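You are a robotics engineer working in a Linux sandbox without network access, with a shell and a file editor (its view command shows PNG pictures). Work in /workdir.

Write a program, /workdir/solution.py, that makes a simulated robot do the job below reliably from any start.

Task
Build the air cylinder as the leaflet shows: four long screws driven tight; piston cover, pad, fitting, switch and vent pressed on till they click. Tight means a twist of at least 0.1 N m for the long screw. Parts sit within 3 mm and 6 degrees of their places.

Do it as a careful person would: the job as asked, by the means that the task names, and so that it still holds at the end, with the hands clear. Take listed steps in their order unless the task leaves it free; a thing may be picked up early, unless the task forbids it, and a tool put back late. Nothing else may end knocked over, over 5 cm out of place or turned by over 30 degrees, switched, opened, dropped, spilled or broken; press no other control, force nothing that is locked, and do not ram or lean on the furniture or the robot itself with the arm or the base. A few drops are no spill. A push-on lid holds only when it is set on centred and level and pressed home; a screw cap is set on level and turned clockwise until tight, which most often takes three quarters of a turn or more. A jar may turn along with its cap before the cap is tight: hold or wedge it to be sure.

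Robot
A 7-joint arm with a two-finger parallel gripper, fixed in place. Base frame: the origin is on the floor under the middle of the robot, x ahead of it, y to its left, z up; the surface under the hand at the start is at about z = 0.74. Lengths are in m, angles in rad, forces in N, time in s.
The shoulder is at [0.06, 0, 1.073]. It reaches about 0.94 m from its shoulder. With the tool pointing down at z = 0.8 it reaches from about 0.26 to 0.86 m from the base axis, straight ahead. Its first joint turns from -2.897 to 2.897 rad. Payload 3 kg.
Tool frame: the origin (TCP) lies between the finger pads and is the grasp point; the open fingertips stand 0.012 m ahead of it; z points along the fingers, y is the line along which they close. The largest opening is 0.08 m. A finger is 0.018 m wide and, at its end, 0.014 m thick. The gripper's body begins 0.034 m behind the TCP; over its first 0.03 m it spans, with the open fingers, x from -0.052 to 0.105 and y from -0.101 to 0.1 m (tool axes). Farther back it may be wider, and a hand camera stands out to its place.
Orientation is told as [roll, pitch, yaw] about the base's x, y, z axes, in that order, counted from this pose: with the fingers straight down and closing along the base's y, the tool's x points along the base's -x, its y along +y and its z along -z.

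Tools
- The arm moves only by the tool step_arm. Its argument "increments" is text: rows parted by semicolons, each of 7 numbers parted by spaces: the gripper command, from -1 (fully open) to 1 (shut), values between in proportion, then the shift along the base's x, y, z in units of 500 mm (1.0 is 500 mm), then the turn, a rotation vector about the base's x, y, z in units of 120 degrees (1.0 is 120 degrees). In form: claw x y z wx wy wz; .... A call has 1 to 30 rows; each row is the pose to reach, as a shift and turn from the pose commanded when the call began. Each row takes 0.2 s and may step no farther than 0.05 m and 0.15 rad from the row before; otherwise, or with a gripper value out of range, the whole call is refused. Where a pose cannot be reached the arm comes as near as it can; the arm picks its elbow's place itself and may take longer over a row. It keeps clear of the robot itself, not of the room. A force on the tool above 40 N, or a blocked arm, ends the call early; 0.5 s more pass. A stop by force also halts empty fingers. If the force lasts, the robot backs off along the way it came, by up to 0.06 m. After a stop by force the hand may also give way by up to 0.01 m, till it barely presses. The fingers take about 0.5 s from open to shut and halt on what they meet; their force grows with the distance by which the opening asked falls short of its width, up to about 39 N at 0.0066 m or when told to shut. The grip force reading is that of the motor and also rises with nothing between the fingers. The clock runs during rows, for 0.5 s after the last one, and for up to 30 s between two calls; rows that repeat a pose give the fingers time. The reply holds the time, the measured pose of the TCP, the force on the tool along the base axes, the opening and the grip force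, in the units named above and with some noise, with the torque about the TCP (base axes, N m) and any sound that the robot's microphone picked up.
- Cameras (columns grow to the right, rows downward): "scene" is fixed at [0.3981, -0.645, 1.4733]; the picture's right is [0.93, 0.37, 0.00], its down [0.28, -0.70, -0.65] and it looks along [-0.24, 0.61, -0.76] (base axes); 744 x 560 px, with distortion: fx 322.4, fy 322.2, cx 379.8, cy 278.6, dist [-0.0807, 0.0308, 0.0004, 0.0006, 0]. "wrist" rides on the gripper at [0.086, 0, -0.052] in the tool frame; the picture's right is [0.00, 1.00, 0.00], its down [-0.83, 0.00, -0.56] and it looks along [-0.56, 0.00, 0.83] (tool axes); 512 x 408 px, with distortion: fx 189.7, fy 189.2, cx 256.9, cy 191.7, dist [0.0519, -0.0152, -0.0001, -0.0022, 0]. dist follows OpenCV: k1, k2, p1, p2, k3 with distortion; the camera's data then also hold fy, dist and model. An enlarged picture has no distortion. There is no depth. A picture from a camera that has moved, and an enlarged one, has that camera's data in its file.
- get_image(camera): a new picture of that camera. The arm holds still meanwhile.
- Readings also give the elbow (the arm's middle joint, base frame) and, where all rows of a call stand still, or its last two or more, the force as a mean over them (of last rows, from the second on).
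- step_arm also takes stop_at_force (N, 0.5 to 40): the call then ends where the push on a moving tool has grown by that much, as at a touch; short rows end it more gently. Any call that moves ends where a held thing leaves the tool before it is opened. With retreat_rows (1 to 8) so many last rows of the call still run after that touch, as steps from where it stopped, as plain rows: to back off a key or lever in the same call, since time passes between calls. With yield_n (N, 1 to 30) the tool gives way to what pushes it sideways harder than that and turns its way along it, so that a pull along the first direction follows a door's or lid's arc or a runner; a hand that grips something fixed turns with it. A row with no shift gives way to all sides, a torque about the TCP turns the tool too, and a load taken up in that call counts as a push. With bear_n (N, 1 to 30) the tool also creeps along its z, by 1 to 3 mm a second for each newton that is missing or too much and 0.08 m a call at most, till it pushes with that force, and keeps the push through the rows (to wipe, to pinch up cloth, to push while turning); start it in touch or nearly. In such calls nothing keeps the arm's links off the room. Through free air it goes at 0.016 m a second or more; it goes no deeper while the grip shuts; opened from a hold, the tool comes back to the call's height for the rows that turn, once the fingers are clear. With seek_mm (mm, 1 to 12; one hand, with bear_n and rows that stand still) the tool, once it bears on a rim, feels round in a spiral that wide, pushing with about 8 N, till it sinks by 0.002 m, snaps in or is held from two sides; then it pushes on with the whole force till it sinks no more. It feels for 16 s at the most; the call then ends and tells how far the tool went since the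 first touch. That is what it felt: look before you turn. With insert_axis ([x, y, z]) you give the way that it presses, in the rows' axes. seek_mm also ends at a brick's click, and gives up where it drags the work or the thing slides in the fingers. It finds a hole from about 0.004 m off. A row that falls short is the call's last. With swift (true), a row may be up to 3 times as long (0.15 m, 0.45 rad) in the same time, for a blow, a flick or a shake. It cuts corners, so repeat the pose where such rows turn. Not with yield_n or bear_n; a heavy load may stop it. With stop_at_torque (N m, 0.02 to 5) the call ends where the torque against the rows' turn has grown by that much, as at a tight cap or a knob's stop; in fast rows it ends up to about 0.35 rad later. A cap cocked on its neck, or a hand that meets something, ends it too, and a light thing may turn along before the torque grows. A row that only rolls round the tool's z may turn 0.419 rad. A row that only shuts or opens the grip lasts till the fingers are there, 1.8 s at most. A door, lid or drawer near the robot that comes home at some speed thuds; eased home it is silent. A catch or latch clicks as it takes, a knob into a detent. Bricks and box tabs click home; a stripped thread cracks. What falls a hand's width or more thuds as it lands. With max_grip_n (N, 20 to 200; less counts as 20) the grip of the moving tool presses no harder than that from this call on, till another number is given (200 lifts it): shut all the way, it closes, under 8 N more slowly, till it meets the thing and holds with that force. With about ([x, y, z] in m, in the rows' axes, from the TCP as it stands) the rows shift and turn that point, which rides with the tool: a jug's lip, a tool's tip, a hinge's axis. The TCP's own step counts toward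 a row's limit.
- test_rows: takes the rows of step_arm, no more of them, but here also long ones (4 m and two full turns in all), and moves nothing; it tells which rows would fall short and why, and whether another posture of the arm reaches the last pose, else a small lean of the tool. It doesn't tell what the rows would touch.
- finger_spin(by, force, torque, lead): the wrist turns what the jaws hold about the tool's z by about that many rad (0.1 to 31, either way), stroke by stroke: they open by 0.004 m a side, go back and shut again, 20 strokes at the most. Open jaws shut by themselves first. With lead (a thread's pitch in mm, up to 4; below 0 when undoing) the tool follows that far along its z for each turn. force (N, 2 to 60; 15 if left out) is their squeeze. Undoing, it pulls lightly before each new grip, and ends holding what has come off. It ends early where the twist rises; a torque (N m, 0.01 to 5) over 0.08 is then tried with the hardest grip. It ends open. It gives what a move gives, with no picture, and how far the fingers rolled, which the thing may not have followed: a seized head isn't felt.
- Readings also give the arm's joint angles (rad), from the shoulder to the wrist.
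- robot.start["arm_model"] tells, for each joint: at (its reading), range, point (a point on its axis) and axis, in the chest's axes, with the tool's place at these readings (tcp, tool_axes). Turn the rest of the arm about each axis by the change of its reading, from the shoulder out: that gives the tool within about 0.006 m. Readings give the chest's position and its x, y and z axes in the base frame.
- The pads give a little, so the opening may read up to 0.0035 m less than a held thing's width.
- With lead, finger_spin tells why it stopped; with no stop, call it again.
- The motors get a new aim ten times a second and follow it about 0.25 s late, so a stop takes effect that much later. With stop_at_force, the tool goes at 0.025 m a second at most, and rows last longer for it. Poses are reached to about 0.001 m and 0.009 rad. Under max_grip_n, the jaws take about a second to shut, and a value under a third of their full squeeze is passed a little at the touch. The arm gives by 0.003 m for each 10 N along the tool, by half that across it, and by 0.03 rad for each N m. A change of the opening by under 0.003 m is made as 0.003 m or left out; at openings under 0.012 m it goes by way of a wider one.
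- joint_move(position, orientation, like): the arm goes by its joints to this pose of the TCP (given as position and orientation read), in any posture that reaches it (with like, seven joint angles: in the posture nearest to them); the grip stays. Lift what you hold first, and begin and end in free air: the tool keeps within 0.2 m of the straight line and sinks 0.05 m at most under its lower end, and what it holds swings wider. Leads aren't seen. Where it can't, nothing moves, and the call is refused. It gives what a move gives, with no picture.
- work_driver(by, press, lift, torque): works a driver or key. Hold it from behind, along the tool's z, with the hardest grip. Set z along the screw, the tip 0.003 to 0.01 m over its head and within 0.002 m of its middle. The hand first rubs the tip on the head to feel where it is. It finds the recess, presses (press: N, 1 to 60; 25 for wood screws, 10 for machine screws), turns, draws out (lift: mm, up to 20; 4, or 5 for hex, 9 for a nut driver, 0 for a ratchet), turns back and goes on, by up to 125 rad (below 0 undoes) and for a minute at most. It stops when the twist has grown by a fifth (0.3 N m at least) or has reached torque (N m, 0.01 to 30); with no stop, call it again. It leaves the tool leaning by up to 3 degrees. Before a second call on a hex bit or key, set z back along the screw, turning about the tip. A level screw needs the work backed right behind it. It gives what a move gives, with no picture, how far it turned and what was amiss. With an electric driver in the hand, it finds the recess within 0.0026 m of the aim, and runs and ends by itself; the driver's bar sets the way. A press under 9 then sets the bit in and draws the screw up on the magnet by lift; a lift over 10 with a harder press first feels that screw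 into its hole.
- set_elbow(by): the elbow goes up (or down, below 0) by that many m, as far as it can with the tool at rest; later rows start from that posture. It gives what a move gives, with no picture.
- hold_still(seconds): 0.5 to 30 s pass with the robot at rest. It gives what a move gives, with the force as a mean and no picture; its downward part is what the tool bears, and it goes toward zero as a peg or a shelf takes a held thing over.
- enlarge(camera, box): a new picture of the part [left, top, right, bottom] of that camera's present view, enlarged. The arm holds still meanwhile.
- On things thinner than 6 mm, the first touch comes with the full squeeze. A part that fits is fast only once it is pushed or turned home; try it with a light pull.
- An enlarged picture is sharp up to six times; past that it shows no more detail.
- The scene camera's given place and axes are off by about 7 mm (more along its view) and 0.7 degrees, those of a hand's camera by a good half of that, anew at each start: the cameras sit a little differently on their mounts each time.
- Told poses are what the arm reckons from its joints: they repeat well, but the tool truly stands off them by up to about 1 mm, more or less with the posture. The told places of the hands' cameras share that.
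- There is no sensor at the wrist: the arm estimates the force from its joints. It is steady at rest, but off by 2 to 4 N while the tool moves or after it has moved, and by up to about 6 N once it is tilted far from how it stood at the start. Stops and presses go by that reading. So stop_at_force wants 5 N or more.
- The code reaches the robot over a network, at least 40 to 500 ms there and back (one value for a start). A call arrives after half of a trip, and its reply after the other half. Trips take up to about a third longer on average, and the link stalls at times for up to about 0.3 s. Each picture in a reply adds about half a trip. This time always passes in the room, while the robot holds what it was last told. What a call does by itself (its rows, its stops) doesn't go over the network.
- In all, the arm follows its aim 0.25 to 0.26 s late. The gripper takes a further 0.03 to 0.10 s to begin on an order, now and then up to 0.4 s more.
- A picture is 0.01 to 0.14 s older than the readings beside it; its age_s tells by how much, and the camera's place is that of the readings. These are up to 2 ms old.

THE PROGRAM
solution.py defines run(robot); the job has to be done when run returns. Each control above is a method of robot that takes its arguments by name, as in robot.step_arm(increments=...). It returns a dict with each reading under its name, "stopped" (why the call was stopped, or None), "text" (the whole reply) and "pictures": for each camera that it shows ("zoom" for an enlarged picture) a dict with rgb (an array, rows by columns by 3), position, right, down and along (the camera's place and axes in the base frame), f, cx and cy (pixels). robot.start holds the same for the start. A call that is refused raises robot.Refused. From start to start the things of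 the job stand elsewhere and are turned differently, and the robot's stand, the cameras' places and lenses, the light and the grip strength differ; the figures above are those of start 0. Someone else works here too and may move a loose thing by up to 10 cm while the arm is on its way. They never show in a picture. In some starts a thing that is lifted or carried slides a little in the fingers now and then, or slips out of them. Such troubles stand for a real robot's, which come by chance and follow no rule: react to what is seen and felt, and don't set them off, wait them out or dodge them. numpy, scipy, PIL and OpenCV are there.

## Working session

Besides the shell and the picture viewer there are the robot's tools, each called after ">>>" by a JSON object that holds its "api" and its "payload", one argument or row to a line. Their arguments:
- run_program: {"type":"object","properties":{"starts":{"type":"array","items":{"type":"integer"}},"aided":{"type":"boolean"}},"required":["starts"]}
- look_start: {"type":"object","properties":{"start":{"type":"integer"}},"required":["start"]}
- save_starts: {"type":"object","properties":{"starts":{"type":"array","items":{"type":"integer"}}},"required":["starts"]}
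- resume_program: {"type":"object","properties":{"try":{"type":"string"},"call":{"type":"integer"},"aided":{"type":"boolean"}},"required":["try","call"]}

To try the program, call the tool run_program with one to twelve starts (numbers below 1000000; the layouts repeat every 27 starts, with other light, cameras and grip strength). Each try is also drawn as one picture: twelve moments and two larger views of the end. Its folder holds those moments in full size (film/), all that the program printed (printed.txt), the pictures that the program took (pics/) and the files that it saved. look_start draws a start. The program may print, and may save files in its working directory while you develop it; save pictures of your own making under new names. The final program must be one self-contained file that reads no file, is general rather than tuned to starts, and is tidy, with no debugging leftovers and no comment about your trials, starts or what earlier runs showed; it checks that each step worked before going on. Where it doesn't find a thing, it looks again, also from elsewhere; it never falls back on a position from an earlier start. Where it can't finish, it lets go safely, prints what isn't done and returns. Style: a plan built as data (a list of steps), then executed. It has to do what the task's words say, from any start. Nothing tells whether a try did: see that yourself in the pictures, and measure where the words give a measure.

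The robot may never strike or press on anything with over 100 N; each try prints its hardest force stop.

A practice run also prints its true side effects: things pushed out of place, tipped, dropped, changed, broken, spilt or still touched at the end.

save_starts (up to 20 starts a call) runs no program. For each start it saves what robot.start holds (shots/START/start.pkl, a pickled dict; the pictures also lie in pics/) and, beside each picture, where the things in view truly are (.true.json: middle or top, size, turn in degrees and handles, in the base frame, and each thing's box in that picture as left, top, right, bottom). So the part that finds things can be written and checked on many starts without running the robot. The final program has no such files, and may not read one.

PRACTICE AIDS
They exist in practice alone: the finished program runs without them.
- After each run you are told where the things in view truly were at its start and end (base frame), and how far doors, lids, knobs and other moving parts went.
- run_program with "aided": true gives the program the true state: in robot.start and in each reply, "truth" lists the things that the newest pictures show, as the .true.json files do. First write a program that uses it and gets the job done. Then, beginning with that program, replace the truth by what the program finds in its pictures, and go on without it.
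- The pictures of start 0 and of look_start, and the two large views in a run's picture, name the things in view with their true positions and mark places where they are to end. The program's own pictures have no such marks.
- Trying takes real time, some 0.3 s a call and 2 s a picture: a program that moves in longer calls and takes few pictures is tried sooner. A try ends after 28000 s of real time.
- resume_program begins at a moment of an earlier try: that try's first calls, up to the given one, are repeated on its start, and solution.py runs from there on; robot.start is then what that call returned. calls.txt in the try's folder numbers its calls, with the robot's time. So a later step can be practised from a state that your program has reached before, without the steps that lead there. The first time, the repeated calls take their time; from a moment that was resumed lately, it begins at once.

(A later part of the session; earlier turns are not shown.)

```bash
cd /workdir; cat dev/src/10_* dev/src/20_* dev/src/30_*
```

```text
"""Builds the air cylinder of the leaflet.

The wrist camera is calibrated on the fixture and the bench is surveyed. Every
part is then measured where it lies, gripped clear of its neighbours, measured
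again in the fingers, set in its place and checked there.
"""
from dataclasses import dataclass, field
from functools import cached_property, lru_cache

import cv2
import numpy as np
from scipy.optimize import least_squares
from scipy.spatial import cKDTree
from scipy.spatial.transform import Rotation

MM = 0.001
DEG = np.pi / 180
EX, EY, UP = np.eye(3)
BENCH_Z = 0.74
SKIN_STEP = 4 * MM
TOOL_DOWN = np.diag([-1.0, 1.0, -1.0])
WIDE_OPEN = 0.08


class Trouble(Exception):
    """A step did not work as it should."""


# ---------------------------------------------------------------- geometry

def unit(v):
    return v / (np.linalg.norm(v, axis=-1, keepdims=True) + 1e-12)


def length(v):
    return float(np.linalg.norm(v))


def flat(v):
    return np.array([v[0], v[1], 0.0])


def turn(rotvec):
    return cv2.Rodrigues(np.asarray(rotvec, float))[0]


def turn_between(a, b):
    """The shortest turn that takes direction a to direction b."""
    return turn(unit(np.cross(a, b)) * angle_between(a, b))


def rotvec_of(rot):
    return Rotation.from_matrix(rot).as_rotvec()


def angle_between(a, b):
    return float(np.arctan2(length(np.cross(a, b)), np.dot(a, b)))


def heading(v):
    return float(np.arctan2(v[1], v[0]))


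def wrap(angle, period=2 * np.pi):
    return (angle + period / 2) % period - period / 2


def pose(p=(0, 0, 0), rot=None):
    t = np.eye(4)
    t[:3, 3] = p
    if rot is not None:
        t[:3, :3] = rot
    return t


def inverse(t):
    return pose(-t[:3, :3].T @ t[:3, 3], t[:3, :3].T)


def apply(t, points):
    return np.asarray(points, float) @ t[:3, :3].T + t[:3, 3]


def shifted(t, by):
    return pose(t[:3, 3] + by, t[:3, :3])


def nudged(t, x, pivot=None):
    """The pose shifted by x[:3] and turned by x[3:] about a pivot, or else its own origin."""
    rot = turn(x[3:6])
    pivot = t[:3, 3] if pivot is None else pivot
    return pose(pivot + x[:3] + rot @ (t[:3, 3] - pivot), rot @ t[:3, :3])


def blend(a, b, share):
    rot = turn(share * rotvec_of(b[:3, :3] @ a[:3, :3].T)) @ a[:3, :3]
    return pose(a[:3, 3] + share * (b[:3, 3] - a[:3, 3]), rot)


def tool_axes(yaw, tilt=0.0):
    """Fingers down with the camera behind them as seen along yaw; a positive
    tilt raises the camera's side."""
    return turn(UP * yaw) @ turn(EY * tilt) @ TOOL_DOWN

# ---------------------------------------------------------------- shapes

def box_crossing(points, way, half):
    """How far from the points lines along way enter and leave a box about the origin."""
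    rate = 1 / np.where(np.abs(way) < 1e-9, 1e-9, way)
    middle, span = -points * rate, half * np.abs(rate)
    return (middle - span).max(-1), (middle + span).min(-1)


class Block:
    """A box between two corners, with rounded edges, in mm."""

    def __init__(self, paint, low, high, rounding=0.0):
        self.paint, self.rounding, self.lines = paint, rounding * MM, []
        low, high = np.array(low) * MM, np.array(high) * MM
        self.centre, self.half = (low + high) / 2, np.abs(high - low) / 2

    def distance(self, points):
        q = np.abs(points - self.centre) - self.half
        return np.linalg.norm(np.maximum(q, 0), axis=-1) + np.minimum(q.max(-1), 0)

    def hides(self, points, way):
        enter, leave = box_crossing(points - self.centre, way, self.half - 0.3 * self.rounding - 0.1 * MM)
        return np.minimum(leave, 1) > np.maximum(enter, 0)

    def outline(self, eye):
        """The twelve edges, each where an eye sees it on its rounding."""
        lines, core = [], self.half - self.rounding
        for along, u, v in (np.roll(np.eye(3), k, 0) for k in range(3)):
            for out in (u + v, u - v, v - u, -u - v):
                middle = self.centre + core * out
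                side = unit(u * ((eye - middle) @ v) - v * ((eye - middle) @ u))
                side *= np.sign(side @ out)
                way = side if (side * out >= 0).all() else unit(out)
                lines.append(middle + self.rounding * way + np.outer([-1, 1], core * along))
        return lines

    def skin(self):
        step = max(SKIN_STEP, length(self.half) / 25)
        ticks = [np.linspace(-h, h, int(2 * h / step) + 2) for h in self.half]
        grid = np.stack(np.meshgrid(*ticks), -1).reshape(-1, 3)
        return self.centre + grid[(np.abs(grid) > self.half - 1e-9).any(1)]


class Lathe:
    """A turned body, from its outer and inner profiles: (radius, height) in mm."""

    def __init__(self, paint, outer, inner=(), edges=True):
        self.paint = paint
        self.outer = np.array(outer, float) * MM
        self.inner = np.array(inner, float).reshape(-1, 2) * MM
        low, high = self.outer[0, 1], self.outer[-1, 1]
        self.centre = UP * (low + high) / 2
        self.half = np.array([self.outer[:, 0].max(), self.outer[:, 0].max(), (high - low) / 2])
        self.bands = [(a, b) for a, b in zip(self.outer, self.outer[1:]) if b[1] > a[1]]
        self.lines = [circle(r / MM, z / MM) for r, z in [*self.outer, *self.inner] if edges]

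    def distance(self, points):
        """The distance from the body with its bore filled."""
        r, z = np.hypot(points[..., 0], points[..., 1]), points[..., 2]
        gaps = []
        for a, b in self.bands:
            side, end = r - max(a[0], b[0]), np.maximum(a[1] - z, z - b[1])
            gaps.append(np.hypot(np.maximum(side, 0), np.maximum(end, 0))
                        + np.minimum(np.maximum(side, end), 0))
        return np.min(gaps, 0)

    def contains(self, points):
        r, z = np.hypot(points[..., 0], points[..., 1]), points[..., 2]
        slack = 0.1 * MM
        inside = (z > self.outer[0, 1] + slack) & (z < self.outer[-1, 1] - slack)
        for dz in (-slack / 2, slack / 2):
            inside &= r < np.interp(z + dz, self.outer[:, 1], self.outer[:, 0]) - slack
            if len(self.inner):
                inside &= r > np.interp(z + dz, self.inner[:, 1], self.inner[:, 0]) + slack
        return inside

    def hides(self, points, way):
        enter, leave = box_crossing(points - self.centre, way, self.half)
        enter, leave = np.maximum(enter, 0), np.minimum(leave, 1)
        hidden = leave > enter
        steps = enter[hidden, None] + (leave - enter)[hidden, None] * np.linspace(0.05, 1, 32) ** 2
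        hidden[hidden] = self.contains(points[hidden, None] + steps[..., None] * way[hidden, None]).any(1)
        return hidden

    def outline(self, eye):
        """The lines along which the body's sides turn away from an eye."""
        lines = []
        for a, b in self.bands:
            slope = (b[0] - a[0]) / (b[1] - a[1])
            cos = (a[0] + slope * (eye[2] - a[1])) / (np.hypot(eye[0], eye[1]) + 1e-9)
            if abs(cos) < 1 and b[1] - a[1] > 2 * MM:
                for side in (-1, 1):
                    out = turn(UP * (heading(eye) + side * np.arccos(cos)))[:, 0]
                    lines.append(np.array([out * r + UP * z for r, z in (a, b)]))
        return lines

    def skin(self):
        bore = self.inner if len(self.inner) else self.outer[[0, -1]] * [0, 1]
        rim = np.vstack([bore[:1], self.outer, bore[::-1] if len(self.inner) else bore[1:]])
        rings = []
        for a, b in zip(rim, rim[1:]):
            for r, z in np.linspace(a, b, int(length(b - a) / SKIN_STEP) + 2)[:-1]:
                phi = np.linspace(0, 2 * np.pi, int(2 * np.pi * r / SKIN_STEP) + 2)[:-1]
                rings.append(np.stack([r * np.cos(phi), r * np.sin(phi), z + 0 * phi], 1))
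        return np.vstack(rings)


class Coil(Lathe):
    """A wire spring, in mm. Its outline is that of the wire, and it hides nothing."""

    def __init__(self, paint, radius, wire, height, turns):
        super().__init__(paint, [(radius + wire, 0), (radius + wire, height)],
                         [(radius - wire, 0), (radius - wire, height)], edges=False)
        share = np.linspace(0, 1, 200)
        phi = 2 * np.pi * turns * share
        self.path = MM * np.stack([radius * np.cos(phi), radius * np.sin(phi), wire + share * (height - 2 * wire)], 1)
        self.wire = wire * MM

    def hides(self, points, way):
        return np.zeros(len(points), bool)

    def outline(self, eye):
        side = self.wire * unit(np.cross(np.gradient(self.path, axis=0), eye - self.path))
        return [self.path + side, self.path - side]


def circle(radius, z, at=(0, 0)):
    phi = np.linspace(0, 2 * np.pi, 97)
    return MM * np.stack([at[0] + radius * np.cos(phi), at[1] + radius * np.sin(phi), z + 0 * phi], 1)


def rectangle(x0, y0, x1, y1, z):
    corners = MM * np.array([[x0, y0, z], [x1, y0, z], [x1, y1, z], [x0, y1, z]])
    return [corners[[i, (i + 1) % 4]] for i in range(4)]


def ring(paint, outer, inner, height, bevel=1.0, lead=1.0):
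    ro, ri = outer / 2, inner / 2
    side = [(ro - bevel, 0), (ro, bevel), (ro, height - bevel), (ro - bevel, height)]
    bore = [(ri + lead, 0), (ri, lead), (ri, height - lead), (ri + lead, height)]
    return Lathe(paint, side if bevel else side[1:3], bore if lead else bore[1:3])


class Shape:
    """Solid bodies and further visible lines, in a thing's own frame."""

    def __init__(self, *solids, lines=()):
        self.solids = solids
        self.lines = [line for solid in solids for line in solid.lines] + list(lines)
        skins = [solid.skin() for solid in solids]
        self.skin = np.vstack(skins)
        self.paints = np.repeat([solid.paint for solid in solids], [len(skin) for skin in skins])
        self.centre = (self.skin.min(0) + self.skin.max(0)) / 2
        self.radius = float(np.linalg.norm(self.skin - self.centre, axis=1).max())

    def distance(self, points):
        return np.min([solid.distance(points) for solid in self.solids], 0)

    def hides(self, points, eye):
        """Which points the shape hides from an eye, all in the shape's frame."""
        return np.any([solid.hides(points, eye - points) for solid in self.solids], 0)

    def edges(self, eye, step):
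        """Points along the lines that an eye sees, and the lines' directions there."""
        points, ways = [], []
        for line in self.lines + [line for solid in self.solids for line in solid.outline(eye)]:
            run = np.r_[0, np.cumsum(np.linalg.norm(np.diff(line, axis=0), axis=1))]
            count = max(2, round(run[-1] / step))
            at = (np.arange(count) + 0.5) / count * run[-1]
            points.append(np.stack([np.interp(at, run, line[:, k]) for k in range(3)], 1))
            ways.append(unit(np.diff(line, axis=0))[np.searchsorted(run, at) - 1])
        points, ways = np.vstack(points), np.vstack(ways)
        seen = ~self.hides(points, eye)
        return points[seen], ways[seen]


# ---------------------------------------------------------------- the things of the job

@dataclass(eq=False)
class Kind:
    """What is known of a sort of thing beforehand."""
    name: str
    shape: Shape
    rests: list                 # the ways it stands or lies, as poses over a point of the bench
    folds: int = 0              # how often it looks the same in a turn about its axis; 0 if round
    grips: tuple = ()           # (point on it, width there), in mm
    flips: bool = False         # either end may be up
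    lean: float = 1 * DEG       # how far it may lean from a rest
    rise: float = 1 * MM        # how far it may lie above a rest

    def likenesses(self, steps=24):
        """The turns in its own frame that leave it as it was."""
        spins = [pose(rot=turn(UP * a)) for a in np.linspace(0, 2 * np.pi, self.folds or steps, endpoint=False)]
        flip = pose(2 * self.shape.centre * UP, turn(EY * np.pi))
        return spins + [flip @ spin for spin in spins if self.flips]


@dataclass(eq=False)
class Thing:
    kind: Kind
    pose: np.ndarray

    @property
    def centre(self):
        return apply(self.pose, self.kind.shape.centre)

    @property
    def skin(self):
        return apply(self.pose, self.kind.shape.skin)

    def distance(self, points):
        return self.kind.shape.distance(apply(inverse(self.pose), points))

    def hides(self, points, eye):
        back = inverse(self.pose)
        return self.kind.shape.hides(apply(back, points), apply(back, eye))


def standing(height=0.0):
    return pose(UP * height * MM)


def lying(near, far):
    """The rest of a turned body on two points of its profile, (radius, height) in mm."""
    rot = turn(EY * (np.pi / 2 + np.arctan2(near[0] - far[0], far[1] - near[1])))
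    return pose(-rot @ np.array([near[0], 0, near[1]]) * MM, rot)


def ring_kind(name, paint, outer, inner, bevel=1.0):
    return Kind(name, Shape(ring(paint, outer, inner, 8, bevel)), [standing()], 0, [((0, 0, 4), outer)], True)


def rack_kind(name, x, y, height):
    return Kind(name, Shape(Block("wood", (-x, -y, 0), (x, y, height))), [standing()], 2)


BOLTS = [(x, y) for x in (-21.05, 21.05) for y in (-21.05, 21.05)]
PORT, POCKET, VENT_HOLE = (52.2, 0), (-49.7, 0), (0, 46.6)

FIXTURE = Kind("fixture", Shape(
    Block("grey", (-90, -55, 0), (90, 55, 12), 0.7),
    Block("grey", (-63.3, -29, 12), (67.7, 29, 34), 0.5),
    Block("yellow", (-70, -53, 11.7), (70, -47.4, 12.1)),
    Lathe("steel", [(19.8, 34), (19.8, 42.5), (18.3, 44)], [(6.05, 34), (6.05, 43), (7.05, 44)]),
    lines=[circle(5.67, 34, at) for at in BOLTS] + [circle(5.1, 34, PORT)] + rectangle(-55.1, -7.4, -44.3, 7.4, 34),
), [standing()], 1)
LEAFLET = Kind("leaflet", Shape(Block("paper", (-211, 0, -2), (211, 301, 0))),
               [pose(UP * 2 * MM, turn(EX * 60 * DEG))], 1)
DRIVER_RACK = rack_kind("driver rack", 95, 35, 70)
SCREW_RACK = rack_kind("screw rack", 85, 30, 58)
SWITCH_RACK = rack_kind("switch rack", 97.5, 30, 22)
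CAP_HOLDER = rack_kind("cap holder", 55, 25, 11.3)
GASKET_HOLDER = Kind("gasket holder", Shape(
    Block("wood", (-30, -35, 0), (30, 35, 8)), Block("wood", (-8, -30, 8), (8, 30, 16))), [standing()], 2)
HAND_DRIVER = Kind("hand driver", Shape(
    Lathe("yellow", [(10, 85), (11, 105), (15, 130), (15, 185), (11, 197)])), [standing()])
DRIVER = Kind("electric driver", Shape(
    Block("red", (-21.5, -21.5, 116), (21.5, 21.5, 226), 5),
), [standing()], 2)

SWITCH = Kind("switch", Shape(
    Block("orange", (-4, -6, 0), (4, 6, 14), 1), Block("orange", (-6, -8, 14), (6, 8, 54), 1.3),
    lines=[circle(2, 54)]), [standing(8)], 2)
GASKET = Kind("gasket", Shape(ring("red", 49.8, 40.3, 4, 0, 0)), [standing(16)], 0, [((0, 0, 2), 50)], True)
FITTING = Kind("fitting", Shape(
    Lathe("steel", [(2.9, 0), (3.9, 1), (3.9, 11.6), (8.7, 11.6), (8.7, 17.8)]),
    Lathe("black", [(7.25, 17.8), (7.25, 33.7)]),
    Lathe("blue", [(7.6, 33.7), (7.6, 37.6)])), [lying((8, 14), (7.6, 37))], 0, [((0, 0, 29), 15)])
ROD = Kind("rod", Shape(
    Lathe("steel", [(4.8, 0), (5.8, 1), (5.8, 8), (18.5, 8), (18.5, 13)]),
    Lathe("steel", [(10, 13), (10, 37), (9, 38)]),
    Lathe("steel", [(8, 38), (8, 141.5), (7, 142.5), (5, 142.5), (5, 154.5), (4, 155.5)]),
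), [standing(), lying((18.5, 13), (8, 142))], 0, [((0, 0, 133), 16), ((0, 0, 70), 16)], rise=4 * MM)
SEAL = ring_kind("seal", "blue", 39.3, 20.6)
MAGNET = ring_kind("magnet", "brown", 37.1, 20.7)
COVER = ring_kind("piston cover", "white", 37.1, 16.5, 0)
SPRING = Kind("spring", Shape(Coil("steel", 11.5, 1, 39.5, 7)), [standing()], 0, [((0, 0, 28), 26)], True)
BUMPER = ring_kind("bumper", "yellow", 30.1, 16.5)
BARREL = Kind("barrel", Shape(ring("grey", 48, 40.3, 100, 0.5, 1.2)), [standing()], 0, [((0, 0, 92), 48)], True)
CAP = Kind("front cap", Shape(
    Block("grey", (-28.8, -28.8, 0), (28.8, 59.6, 18), 0.5),
    Lathe("grey", [(18.8, -6), (19.8, -5), (19.8, 0)], edges=False),
    lines=[circle(3.9, 18, at) for at in BOLTS] + [circle(12.2, 18), circle(4.85, 18, VENT_HOLE)],
), [pose(UP * 7 * MM, turn(EX * -6 * DEG))], 1, lean=8 * DEG, rise=4 * MM)
SCREW = Kind("long screw", Shape(
    Lathe("steel", [(2.3, 0), (3, 0.7), (3, 130.5), (5.4, 130.5), (5.4, 133.6), (4.5, 134.5)])), [standing(8)])
BUSH = Kind("bush", Shape(
    Lathe("brass", [(10.75, 0), (10.75, 16.5), (15, 16.5), (15, 20.5), (14.5, 21)], [(8.3, 0), (8.3, 20), (9.3, 21)]),
), [standing()], 0, [((0, 0, 19), 30)])
WIPER = ring_kind("wiper", "green", 26, 16.5)
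PAD = Kind("pad", Shape(Lathe("black", [(18, 0), (18, 20.7), (15.2, 23.5)])), [standing()], 0, [((0, 0, 14), 36)])
VENT = Kind("vent", Shape(
    Lathe("brass", [(2.95, 0), (3.95, 1), (3.95, 11), (9.3, 11), (9.3, 17)]),
    Lathe("ochre", [(8.5, 17), (7.5, 42), (5.5, 44)])), [lying((8.5, 14), (7.5, 42))], 0, [((0, 0, 31), 16)])


@lru_cache
def fingers_shape(opening_mm):
    """The fingers in the tool's frame."""
    gap = opening_mm / 2
    return Shape(*[Block("black", (-x, side * (gap + y0), z0), (x, side * (gap + y1), z1)) for side in (-1, 1)
                   for x, y0, y1, z0, z1 in [(9, 0, 14, -6, 12), (10, 4, 20, -20, -6), (11, 4, 27, -35, -20)]])


PALM = Shape(Block("white", (-23, -104, -50), (23, 104, -34)), Block("white", (-28, -104, -70), (28, 104, -50)),
             Block("white", (-32, -104, -104), (32, 104, -70)), Block("black", (-53, -16, -77), (-23, 16, -34)))
WRIST = Shape(Block("black", (23, -7, -92), (75, 7, -55)), Block("black", (70, -16, -72), (106, 16, -35)),
              Block("white", (-45, -45, -170), (45, 45, -104)), Block("white", (-33, -95, -152), (33, 95, -104)))


@lru_cache
def hand_kind(opening_mm):
    """What the wrist camera can see of the hand."""
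    return Kind("hand", Shape(*fingers_shape(opening_mm).solids, *PALM.solids), [])
```

```bash
cd /workdir; cat dev/src/40_* dev/src/45_*
```

```text
# ---------------------------------------------------------------- pictures

# Mean and spread of each paint, as colours_of gives them, less the colour of the bench.
PAINTS = {
    "bench": ((0.0, 0.0, -0.1), (0.04, 0.04, 0.55)),
    "wood": ((0.38, -0.5, 0.0), (0.07, 0.11, 0.55)),
    "paper": ((0.2, -0.22, 0.0), (0.06, 0.07, 0.6)),
    "grey": ((0.13, -0.13, -0.05), (0.045, 0.045, 0.5)),
    "steel": ((0.17, -0.16, 0.1), (0.06, 0.06, 0.5)),
    "white": ((0.19, -0.19, 0.45), (0.05, 0.05, 0.28)),
    "black": ((0.12, -0.1, -1.1), (0.1, 0.1, 0.38)),
    "blue": ((-0.2, 0.32, -0.25), (0.14, 0.11, 0.4)),
    "brown": ((0.28, -0.18, -0.45), (0.08, 0.07, 0.3)),
    "yellow": ((0.3, -0.85, 0.15), (0.1, 0.25, 0.4)),
    "brass": ((0.32, -0.7, 0.0), (0.1, 0.26, 0.65)),
    "ochre": ((0.42, -0.65, -0.4), (0.1, 0.18, 0.35)),
    "green": ((-0.3, -0.45, -0.1), (0.14, 0.18, 0.4)),
    "red": ((0.85, -0.38, -0.5), (0.25, 0.14, 0.5)),
    "orange": ((0.68, -0.62, -0.2), (0.18, 0.15, 0.4)),
}


def colours_of(rgb):
    """Redness, blueness and brightness, as logarithms."""
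    r, g, b = cv2.split(np.log(cv2.GaussianBlur(rgb.astype(np.float32), (0, 0), 0.7) + 8))
    return np.dstack([r - g, b - g, g])


def bench_colour(rgb):
    colours = colours_of(rgb)
    blue = colours[..., 1] - colours[..., 0]
    return np.median(colours[blue > np.percentile(blue, 85) - 0.12], 0)


class View:
    """An undistorted wrist picture, with the poses of the tool and the camera that took it."""

    def __init__(self, picture, tool, mount, opening, bench):
        self.rgb = np.asarray(picture["rgb"])
        self.f, self.centre = picture["f"], np.array([picture["cx"], picture["cy"]]) - 0.5
        self.size = np.array(self.rgb.shape[1::-1])
        self.tool, self.camera, self.bench = tool, tool @ mount, bench
        self.hand = Thing(hand_kind(round(opening / MM)), tool)
        self.tones = np.log(self.rgb.astype(np.float32) + 16)
        self.ridge_maps, self.paint_maps = {}, {}

    def project(self, points):
        """Pixels of points in the camera's frame."""
        return self.centre + self.f * points[..., :2] / np.maximum(points[..., 2:], 1e-3)

    def pixels(self, points):
        return self.project(apply(inverse(self.camera), points))

    def within(self, pixels, margin=0):
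        return ((pixels >= margin) & (pixels <= self.size - 1 - margin)).all(-1)

    def shows(self, points, screens=()):
        """Which points are in the picture and not behind the hand or the screening things."""
        seen = self.within(self.pixels(points), 4)
        for thing in [self.hand, *screens]:
            seen[seen] = ~thing.hides(points[seen], self.camera[:3, 3])
        return seen

    @cached_property
    def clear(self):
        """1 where the hand leaves the picture free, else 0."""
        grid = np.stack(np.meshgrid(*(np.arange(0, n, 4) for n in self.size)), -1)
        rays = np.dstack([(grid - self.centre) / self.f, np.ones(grid.shape[:2])]).reshape(-1, 3)
        hidden = self.hand.hides(apply(self.camera, rays), self.camera[:3, 3]).reshape(grid.shape[:2])
        return cv2.resize(cv2.erode(1 - hidden.astype(np.float32), np.ones((3, 3))), tuple(self.size))

    def likeness(self, paint):
        """How like a paint each pixel is, from 0 to 1."""
        if paint not in self.paint_maps:
            mean, spread = np.array(PAINTS[paint], np.float32)
            unlike = (((colours_of(self.rgb) - self.bench - mean) / spread) ** 2).sum(2)
            self.paint_maps[paint] = (1 / (1 + (unlike / 4) ** 2)).astype(np.float32)
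        return self.paint_maps[paint]

    def ridges(self, blur):
        """Edge strength (0 to 1) as a vector at twice the angle of the edge's normal."""
        if blur not in self.ridge_maps:
            soft = cv2.GaussianBlur(self.tones, (0, 0), max(1.0, blur / 2))
            gx, gy = (cv2.Sobel(soft, cv2.CV_32F, 1 - k, k, scale=max(1.0, blur / 2) / 8) for k in (0, 1))
            xx, yy, xy = (gx * gx).mean(2), (gy * gy).mean(2), (gx * gy).mean(2)
            floor = max(0.02 ** 2, 6 * float(np.median(xx + yy)))
            ridge = np.dstack([xx - yy, 2 * xy]) / (xx + yy + floor)[..., None]
            self.ridge_maps[blur] = cv2.GaussianBlur(ridge, (0, 0), blur / 2)
        return self.ridge_maps[blur]


def sample(image, pixels):
    """The image's values at an array of pixels, whose last axis is (column, row)."""
    return cv2.remap(image, pixels.astype(np.float32), None, cv2.INTER_LINEAR, borderMode=cv2.BORDER_REPLICATE)


@dataclass
class Sighting:
    """A shape in a view: place(x) is its pose for the unknowns x; screens are things that may hide it."""
    view: View
    shape: Shape
    place: object
    screens: list = field(default_factory=list)

    def edges(self, x, count):
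        """Visible edge points: their pixels, normals and motion with the unknowns."""
        t, view = self.place(x), self.view
        eye = apply(inverse(t), view.camera[:3, 3])
        step = max(self.shape.radius / count, 2.5 * length(eye - self.shape.centre) / view.f)
        points, ways = self.shape.edges(eye, step)
        seen = view.shows(apply(t, points), self.screens)
        points, ways = points[seen], ways[seen]
        pixels = view.pixels(apply(t, points))
        along = unit(view.pixels(apply(t, points + ways * 1e-4)) - pixels)
        motion = np.stack([(view.pixels(apply(self.place(x + 1e-5 * d), points)) - pixels) / 1e-5
                           for d in np.eye(len(x))], -1)
        return pixels, along[:, ::-1] * [1, -1], motion


def search_edges(sightings, x, spread, rng):
    """The unknowns near x at which most model edges lie on picture edges: a
    random search that narrows down, on ever sharper pictures."""
    edges = [s.edges(x, 10) for s in sightings]
    motion = np.concatenate([m for _, _, m in edges]) * spread
    if len(motion) < 10:
        return x
    reach = np.sqrt((motion ** 2).sum((1, 2)).mean())
    tries = rng.normal(size=(1500, len(x)))
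    scatter = np.minimum(1, 1 / (np.sqrt((motion ** 2).sum(1).mean(0)) + 1e-9))
    for blur in [b for b in (12, 8, 5, 3, 2) if b <= max(reach / 3, 2)][-4:] + [2]:
        score = np.zeros(len(tries))
        for sighting, (pixels, normal, moves) in zip(sightings, edges):
            if len(pixels):
                ridge = sample(sighting.view.ridges(blur), pixels + np.tensordot(tries * spread, moves, (1, 2)))
                double = np.stack([normal[:, 0] ** 2 - normal[:, 1] ** 2, 2 * normal[:, 0] * normal[:, 1]], 1)
                score += ridge.reshape(len(tries), -1) @ double.ravel()
        score = score / len(motion) - 0.004 * (tries ** 2).sum(1)
        best = tries[np.argsort(-score)[:40]]
        jitter = rng.normal(size=(600, len(x))) * np.minimum(0.6, scatter * blur * 0.6)
        tries = np.vstack([best, best[(rng.random(600) ** 2 * 40).astype(int)] + jitter])
    return x + best[0] * spread


def nearest_edges(view, pixels, normal, width):
    """For each point: how far along its normal the likeliest picture edge lies, and its weight."""
    steps = np.arange(-np.ceil(2.5 * width) - 2, np.ceil(2.5 * width) + 2.1, 0.5)
    across = pixels[:, None] + steps[:, None] * normal[:, None]
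    along = normal[:, None, ::-1] * [1, -1]
    profile = sum(sample(view.tones, across + k * along) for k in (-1.5, -0.5, 0.5, 1.5)) / 4
    slope = np.sqrt(((profile[:, 3:] - profile[:, :-3]) ** 2).mean(2)) / 1.5
    slope = (slope[:, 1:] + slope[:, :-1]) / 2
    before, here, after = slope[:, :-2], slope[:, 1:-1], slope[:, 2:]
    offset = steps[3:-3] + 0.25 * (before - after) / np.minimum(before - 2 * here + after, -1e-9)
    strength = np.where((here > before) & (here >= after), here ** 2 / (here ** 2 + 0.025 ** 2), 0)
    pick = (np.arange(len(pixels)), (strength * np.exp(-0.5 * (offset / width) ** 2)).argmax(1))
    return np.where(strength[pick] > 0, offset[pick], 0), strength[pick]


def fit_edges(sightings, spread, search=True):
    """Finds the unknowns (0 +- spread) that lay the shapes' edges on the pictures'.
    Returns them with the share of the model's edges that the pictures bear out."""
    spread = np.asarray(spread, float)
    x = np.zeros(len(spread))
    if search:
        x = search_edges(sightings, x, spread, np.random.default_rng(0))
    support = 0.0
    for width in (2.5, 2.0, 1.5, 1.2, 1.0):
        rows, offsets, weights = [], [], []
        for sighting in sightings:
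            pixels, normal, motion = sighting.edges(x, 25)
            if len(pixels):
                offset, weight = nearest_edges(sighting.view, pixels, normal, width)
                rows.append((motion * normal[..., None]).sum(1) * spread)
                offsets.append(offset)
                weights.append(weight)
        if not rows:
            return x, 0.0
        rows, offsets, weights = np.vstack(rows), np.concatenate(offsets), np.concatenate(weights)
        step = np.zeros(len(x))
        for _ in range(4):
            trust = weights / (1 + ((offsets - rows @ step) / width) ** 2) ** 2
            gain = rows.T * trust * 0.1
            step = np.linalg.solve(gain @ rows + np.eye(len(x)), gain @ offsets - x / spread)
        x = x + step * spread
        support = float(trust.mean())
    return x, support

def measure(thing, views, spread, screens=(), pivot=None):
    """The thing where the views show it, within a spread (shift and turn) of where it is
    thought to be; and the share of its edges that they bear out."""
    pivot = thing.centre if pivot is None else pivot
    sightings = [Sighting(view, thing.kind.shape, lambda x: nudged(thing.pose, x, pivot),
                          in_line(screens, thing, view)) for view in views]
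    x, support = fit_edges(sightings, spread)
    return Thing(thing.kind, nudged(thing.pose, x, pivot)), support


def in_line(things, target, view):
    """Those of the things that may stand between a view's camera and the target."""
    way = unit(target.centre - view.camera[:3, 3])
    return [thing for thing in things if length(np.cross(thing.centre - target.centre, way))
            < thing.kind.shape.radius + target.kind.shape.radius + 10 * MM]


# ---------------------------------------------------------------- finding things by their paints

@lru_cache
def probes(kind):
    """Points on a kind's skin, by paint, and points just off it, where the ground should show."""
    shape, rng = kind.shape, np.random.default_rng(0)
    on = {str(paint): rng.permutation(shape.skin[shape.paints == paint])[:80] for paint in np.unique(shape.paints)}
    around = shape.skin[rng.integers(len(shape.skin), size=3000)] + 6 * MM * unit(rng.normal(size=(3000, 3)))
    return on, around[shape.distance(around) > 4 * MM][:250]


def grounds(kind):
    return ("bench",) if "wood" in kind.shape.paints else ("bench", "wood")


def blend_scores(scores):
    """High only where all the scores are high."""
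    return np.exp(np.mean([np.log(score + 0.03) for score in scores], 0))


def paint_match(thing, views, screens=()):
    """How well the views' colours bear a thing out (0 to 1), and how much of it they show."""
    on, around = probes(thing.kind)
    found = {group: [] for group in [*on, "ground"]}
    for view in views:
        eye, near = view.camera[:3, 3], in_line(screens, thing, view)
        for group, points in [*on.items(), ("ground", around)]:
            points = apply(thing.pose, points)
            beyond = points + (0.2 * unit(points - eye) if group == "ground" else 0)
            points = points[~thing.hides(beyond, eye)]
            pixels = view.pixels(points[view.shows(points, near)])[None]
            if pixels.size:
                paints = grounds(thing.kind) if group == "ground" else [group]
                found[group] += list(np.max([sample(view.likeness(paint), pixels)[0] for paint in paints], 0))
    shown = sum(len(found[paint]) for paint in on) / sum(len(points) for points in on.values())
    return float(blend_scores([sum(values) / (len(values) + 4) for values in found.values()])), shown


class Sweep:
    """The paints in some views, laid on level grids about a pose on the bench."""
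    CELL, LEVEL = 2.5 * MM, 6 * MM

    def __init__(self, views, middle, reach):
        self.views, self.layers = views, {}
        self.count = np.ceil(2 * np.array(reach) / self.CELL).astype(int)
        self.corner = middle @ pose([-reach[0], -reach[1], 0])

    def layer(self, paint, level):
        """The mean likeness to a paint over the views; for paint None, how many views there are."""
        if (paint, level) not in self.layers:
            total = 0
            for view in self.views:
                t = inverse(view.camera) @ shifted(self.corner, UP * level * self.LEVEL)
                lens = np.array([[view.f, 0, view.centre[0]], [0, view.f, view.centre[1]], [0, 0, 1]])
                image = view.clear * (view.likeness(paint) if paint else 1)
                total = total + cv2.warpPerspective(image, lens @ (t[:3, [0, 1, 3]] * [self.CELL, self.CELL, 1]),
                                                    tuple(self.count), flags=cv2.INTER_LINEAR | cv2.WARP_INVERSE_MAP)
            self.layers[paint, level] = total / np.maximum(self.layer(None, level), 1) if paint else total
        return self.layers[paint, level]

    def mean_over(self, paints, points, stride):
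        """For each place on the grid: the paints' mean likeness at points that are counted from it."""
        nx, ny = self.count
        total = np.zeros((ny, nx), np.float32)[::stride, ::stride].copy()
        for x, y, level in np.round(points / [self.CELL, self.CELL, self.LEVEL]).astype(int):
            for paint in paints:
                part = self.layer(paint, level)[max(y, y % stride)::stride, max(x, x % stride)::stride]
                room = total[max(0, -(y // stride)):, max(0, -(x // stride)):]
                rows, columns = np.minimum(part.shape, room.shape)
                room[:rows, :columns] += part[:rows, :columns]
        return total / max(len(points), 1)

    def guesses(self, kind, count):
        """The places where a thing of a kind may be, by its paints alone."""
        on, around = probes(kind)
        peaks = []
        for rest in kind.rests:
            rest = shifted(rest, -flat(apply(rest, kind.shape.centre)))
            ground = apply(rest, around)
            ground = ground[(ground[:, 2] > 0) & ~Thing(kind, rest).hides(ground - UP, UP * 9)]
            groups = [([paint], apply(rest, points[:60 // len(on)])) for paint, points in on.items()]
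            groups.append((grounds(kind), ground[:30]))
            extent = np.linalg.norm(apply(rest, kind.shape.skin)[:, :2], axis=1).max()
            stride = max(1, round(extent / 12 / self.CELL))
            folds = kind.folds if rest[2, 2] > 0.9 else 1
            for yaw in np.arange(0, 2 * np.pi / folds, np.clip(8 * MM / extent, 0.1, 0.3)) if folds else [0]:
                spin = pose(rot=turn(UP * yaw))
                score = blend_scores([self.mean_over(paints, apply(spin, points), stride) for paints, points in groups])
                tops = (score >= cv2.dilate(score, np.ones((7, 7)))) & (score > 0.22)
                peaks += [(score[row, column], np.array([column, row, 0]) * stride * self.CELL, spin @ rest)
                          for row, column in np.argwhere(tops)]
        chosen = []
        for _, place, rest in sorted(peaks, key=lambda peak: -peak[0])[:300]:
            guess = Thing(kind, self.corner @ shifted(rest, place))
            if len(chosen) < count and not any(alike(guess, other) for other in chosen):
                chosen.append(guess)
        return chosen


def alike(a, b):
    """Whether two poses of a thing lie so near that measuring leads from one to the other."""
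    axis = 0 if a.kind.folds else 2
    agree = a.pose[:3, axis] @ b.pose[:3, axis]
    return (length(a.centre - b.centre) < 8 * MM + 0.1 * a.kind.shape.radius
            and (abs(agree) if a.kind.folds == 2 else agree) > 0.9)


def resting_spread(kind, shift, yaw=None):
    yaw = min(0.15, 1.5 * shift / kind.shape.radius) if yaw is None else yaw
    return [shift, shift, kind.rise, kind.lean, kind.lean, yaw]


def findings(kind, sweep, screens, count=3):
    """The likeliest places of things of a kind, each as (score, thing)."""
    guesses = sweep.guesses(kind, 3 * count)
    guesses.sort(key=lambda guess: -paint_match(guess, sweep.views, screens)[0])
    found = []
    for guess in guesses[:count]:
        views = [view for view in sweep.views if view.shows(guess.skin[::7]).mean() > 0.2]
        thing, support = measure(guess, views, resting_spread(kind, 3 * MM), screens)
        found.append((support * paint_match(thing, views, screens)[0], thing))
    return sorted(found, key=lambda finding: -finding[0])
```

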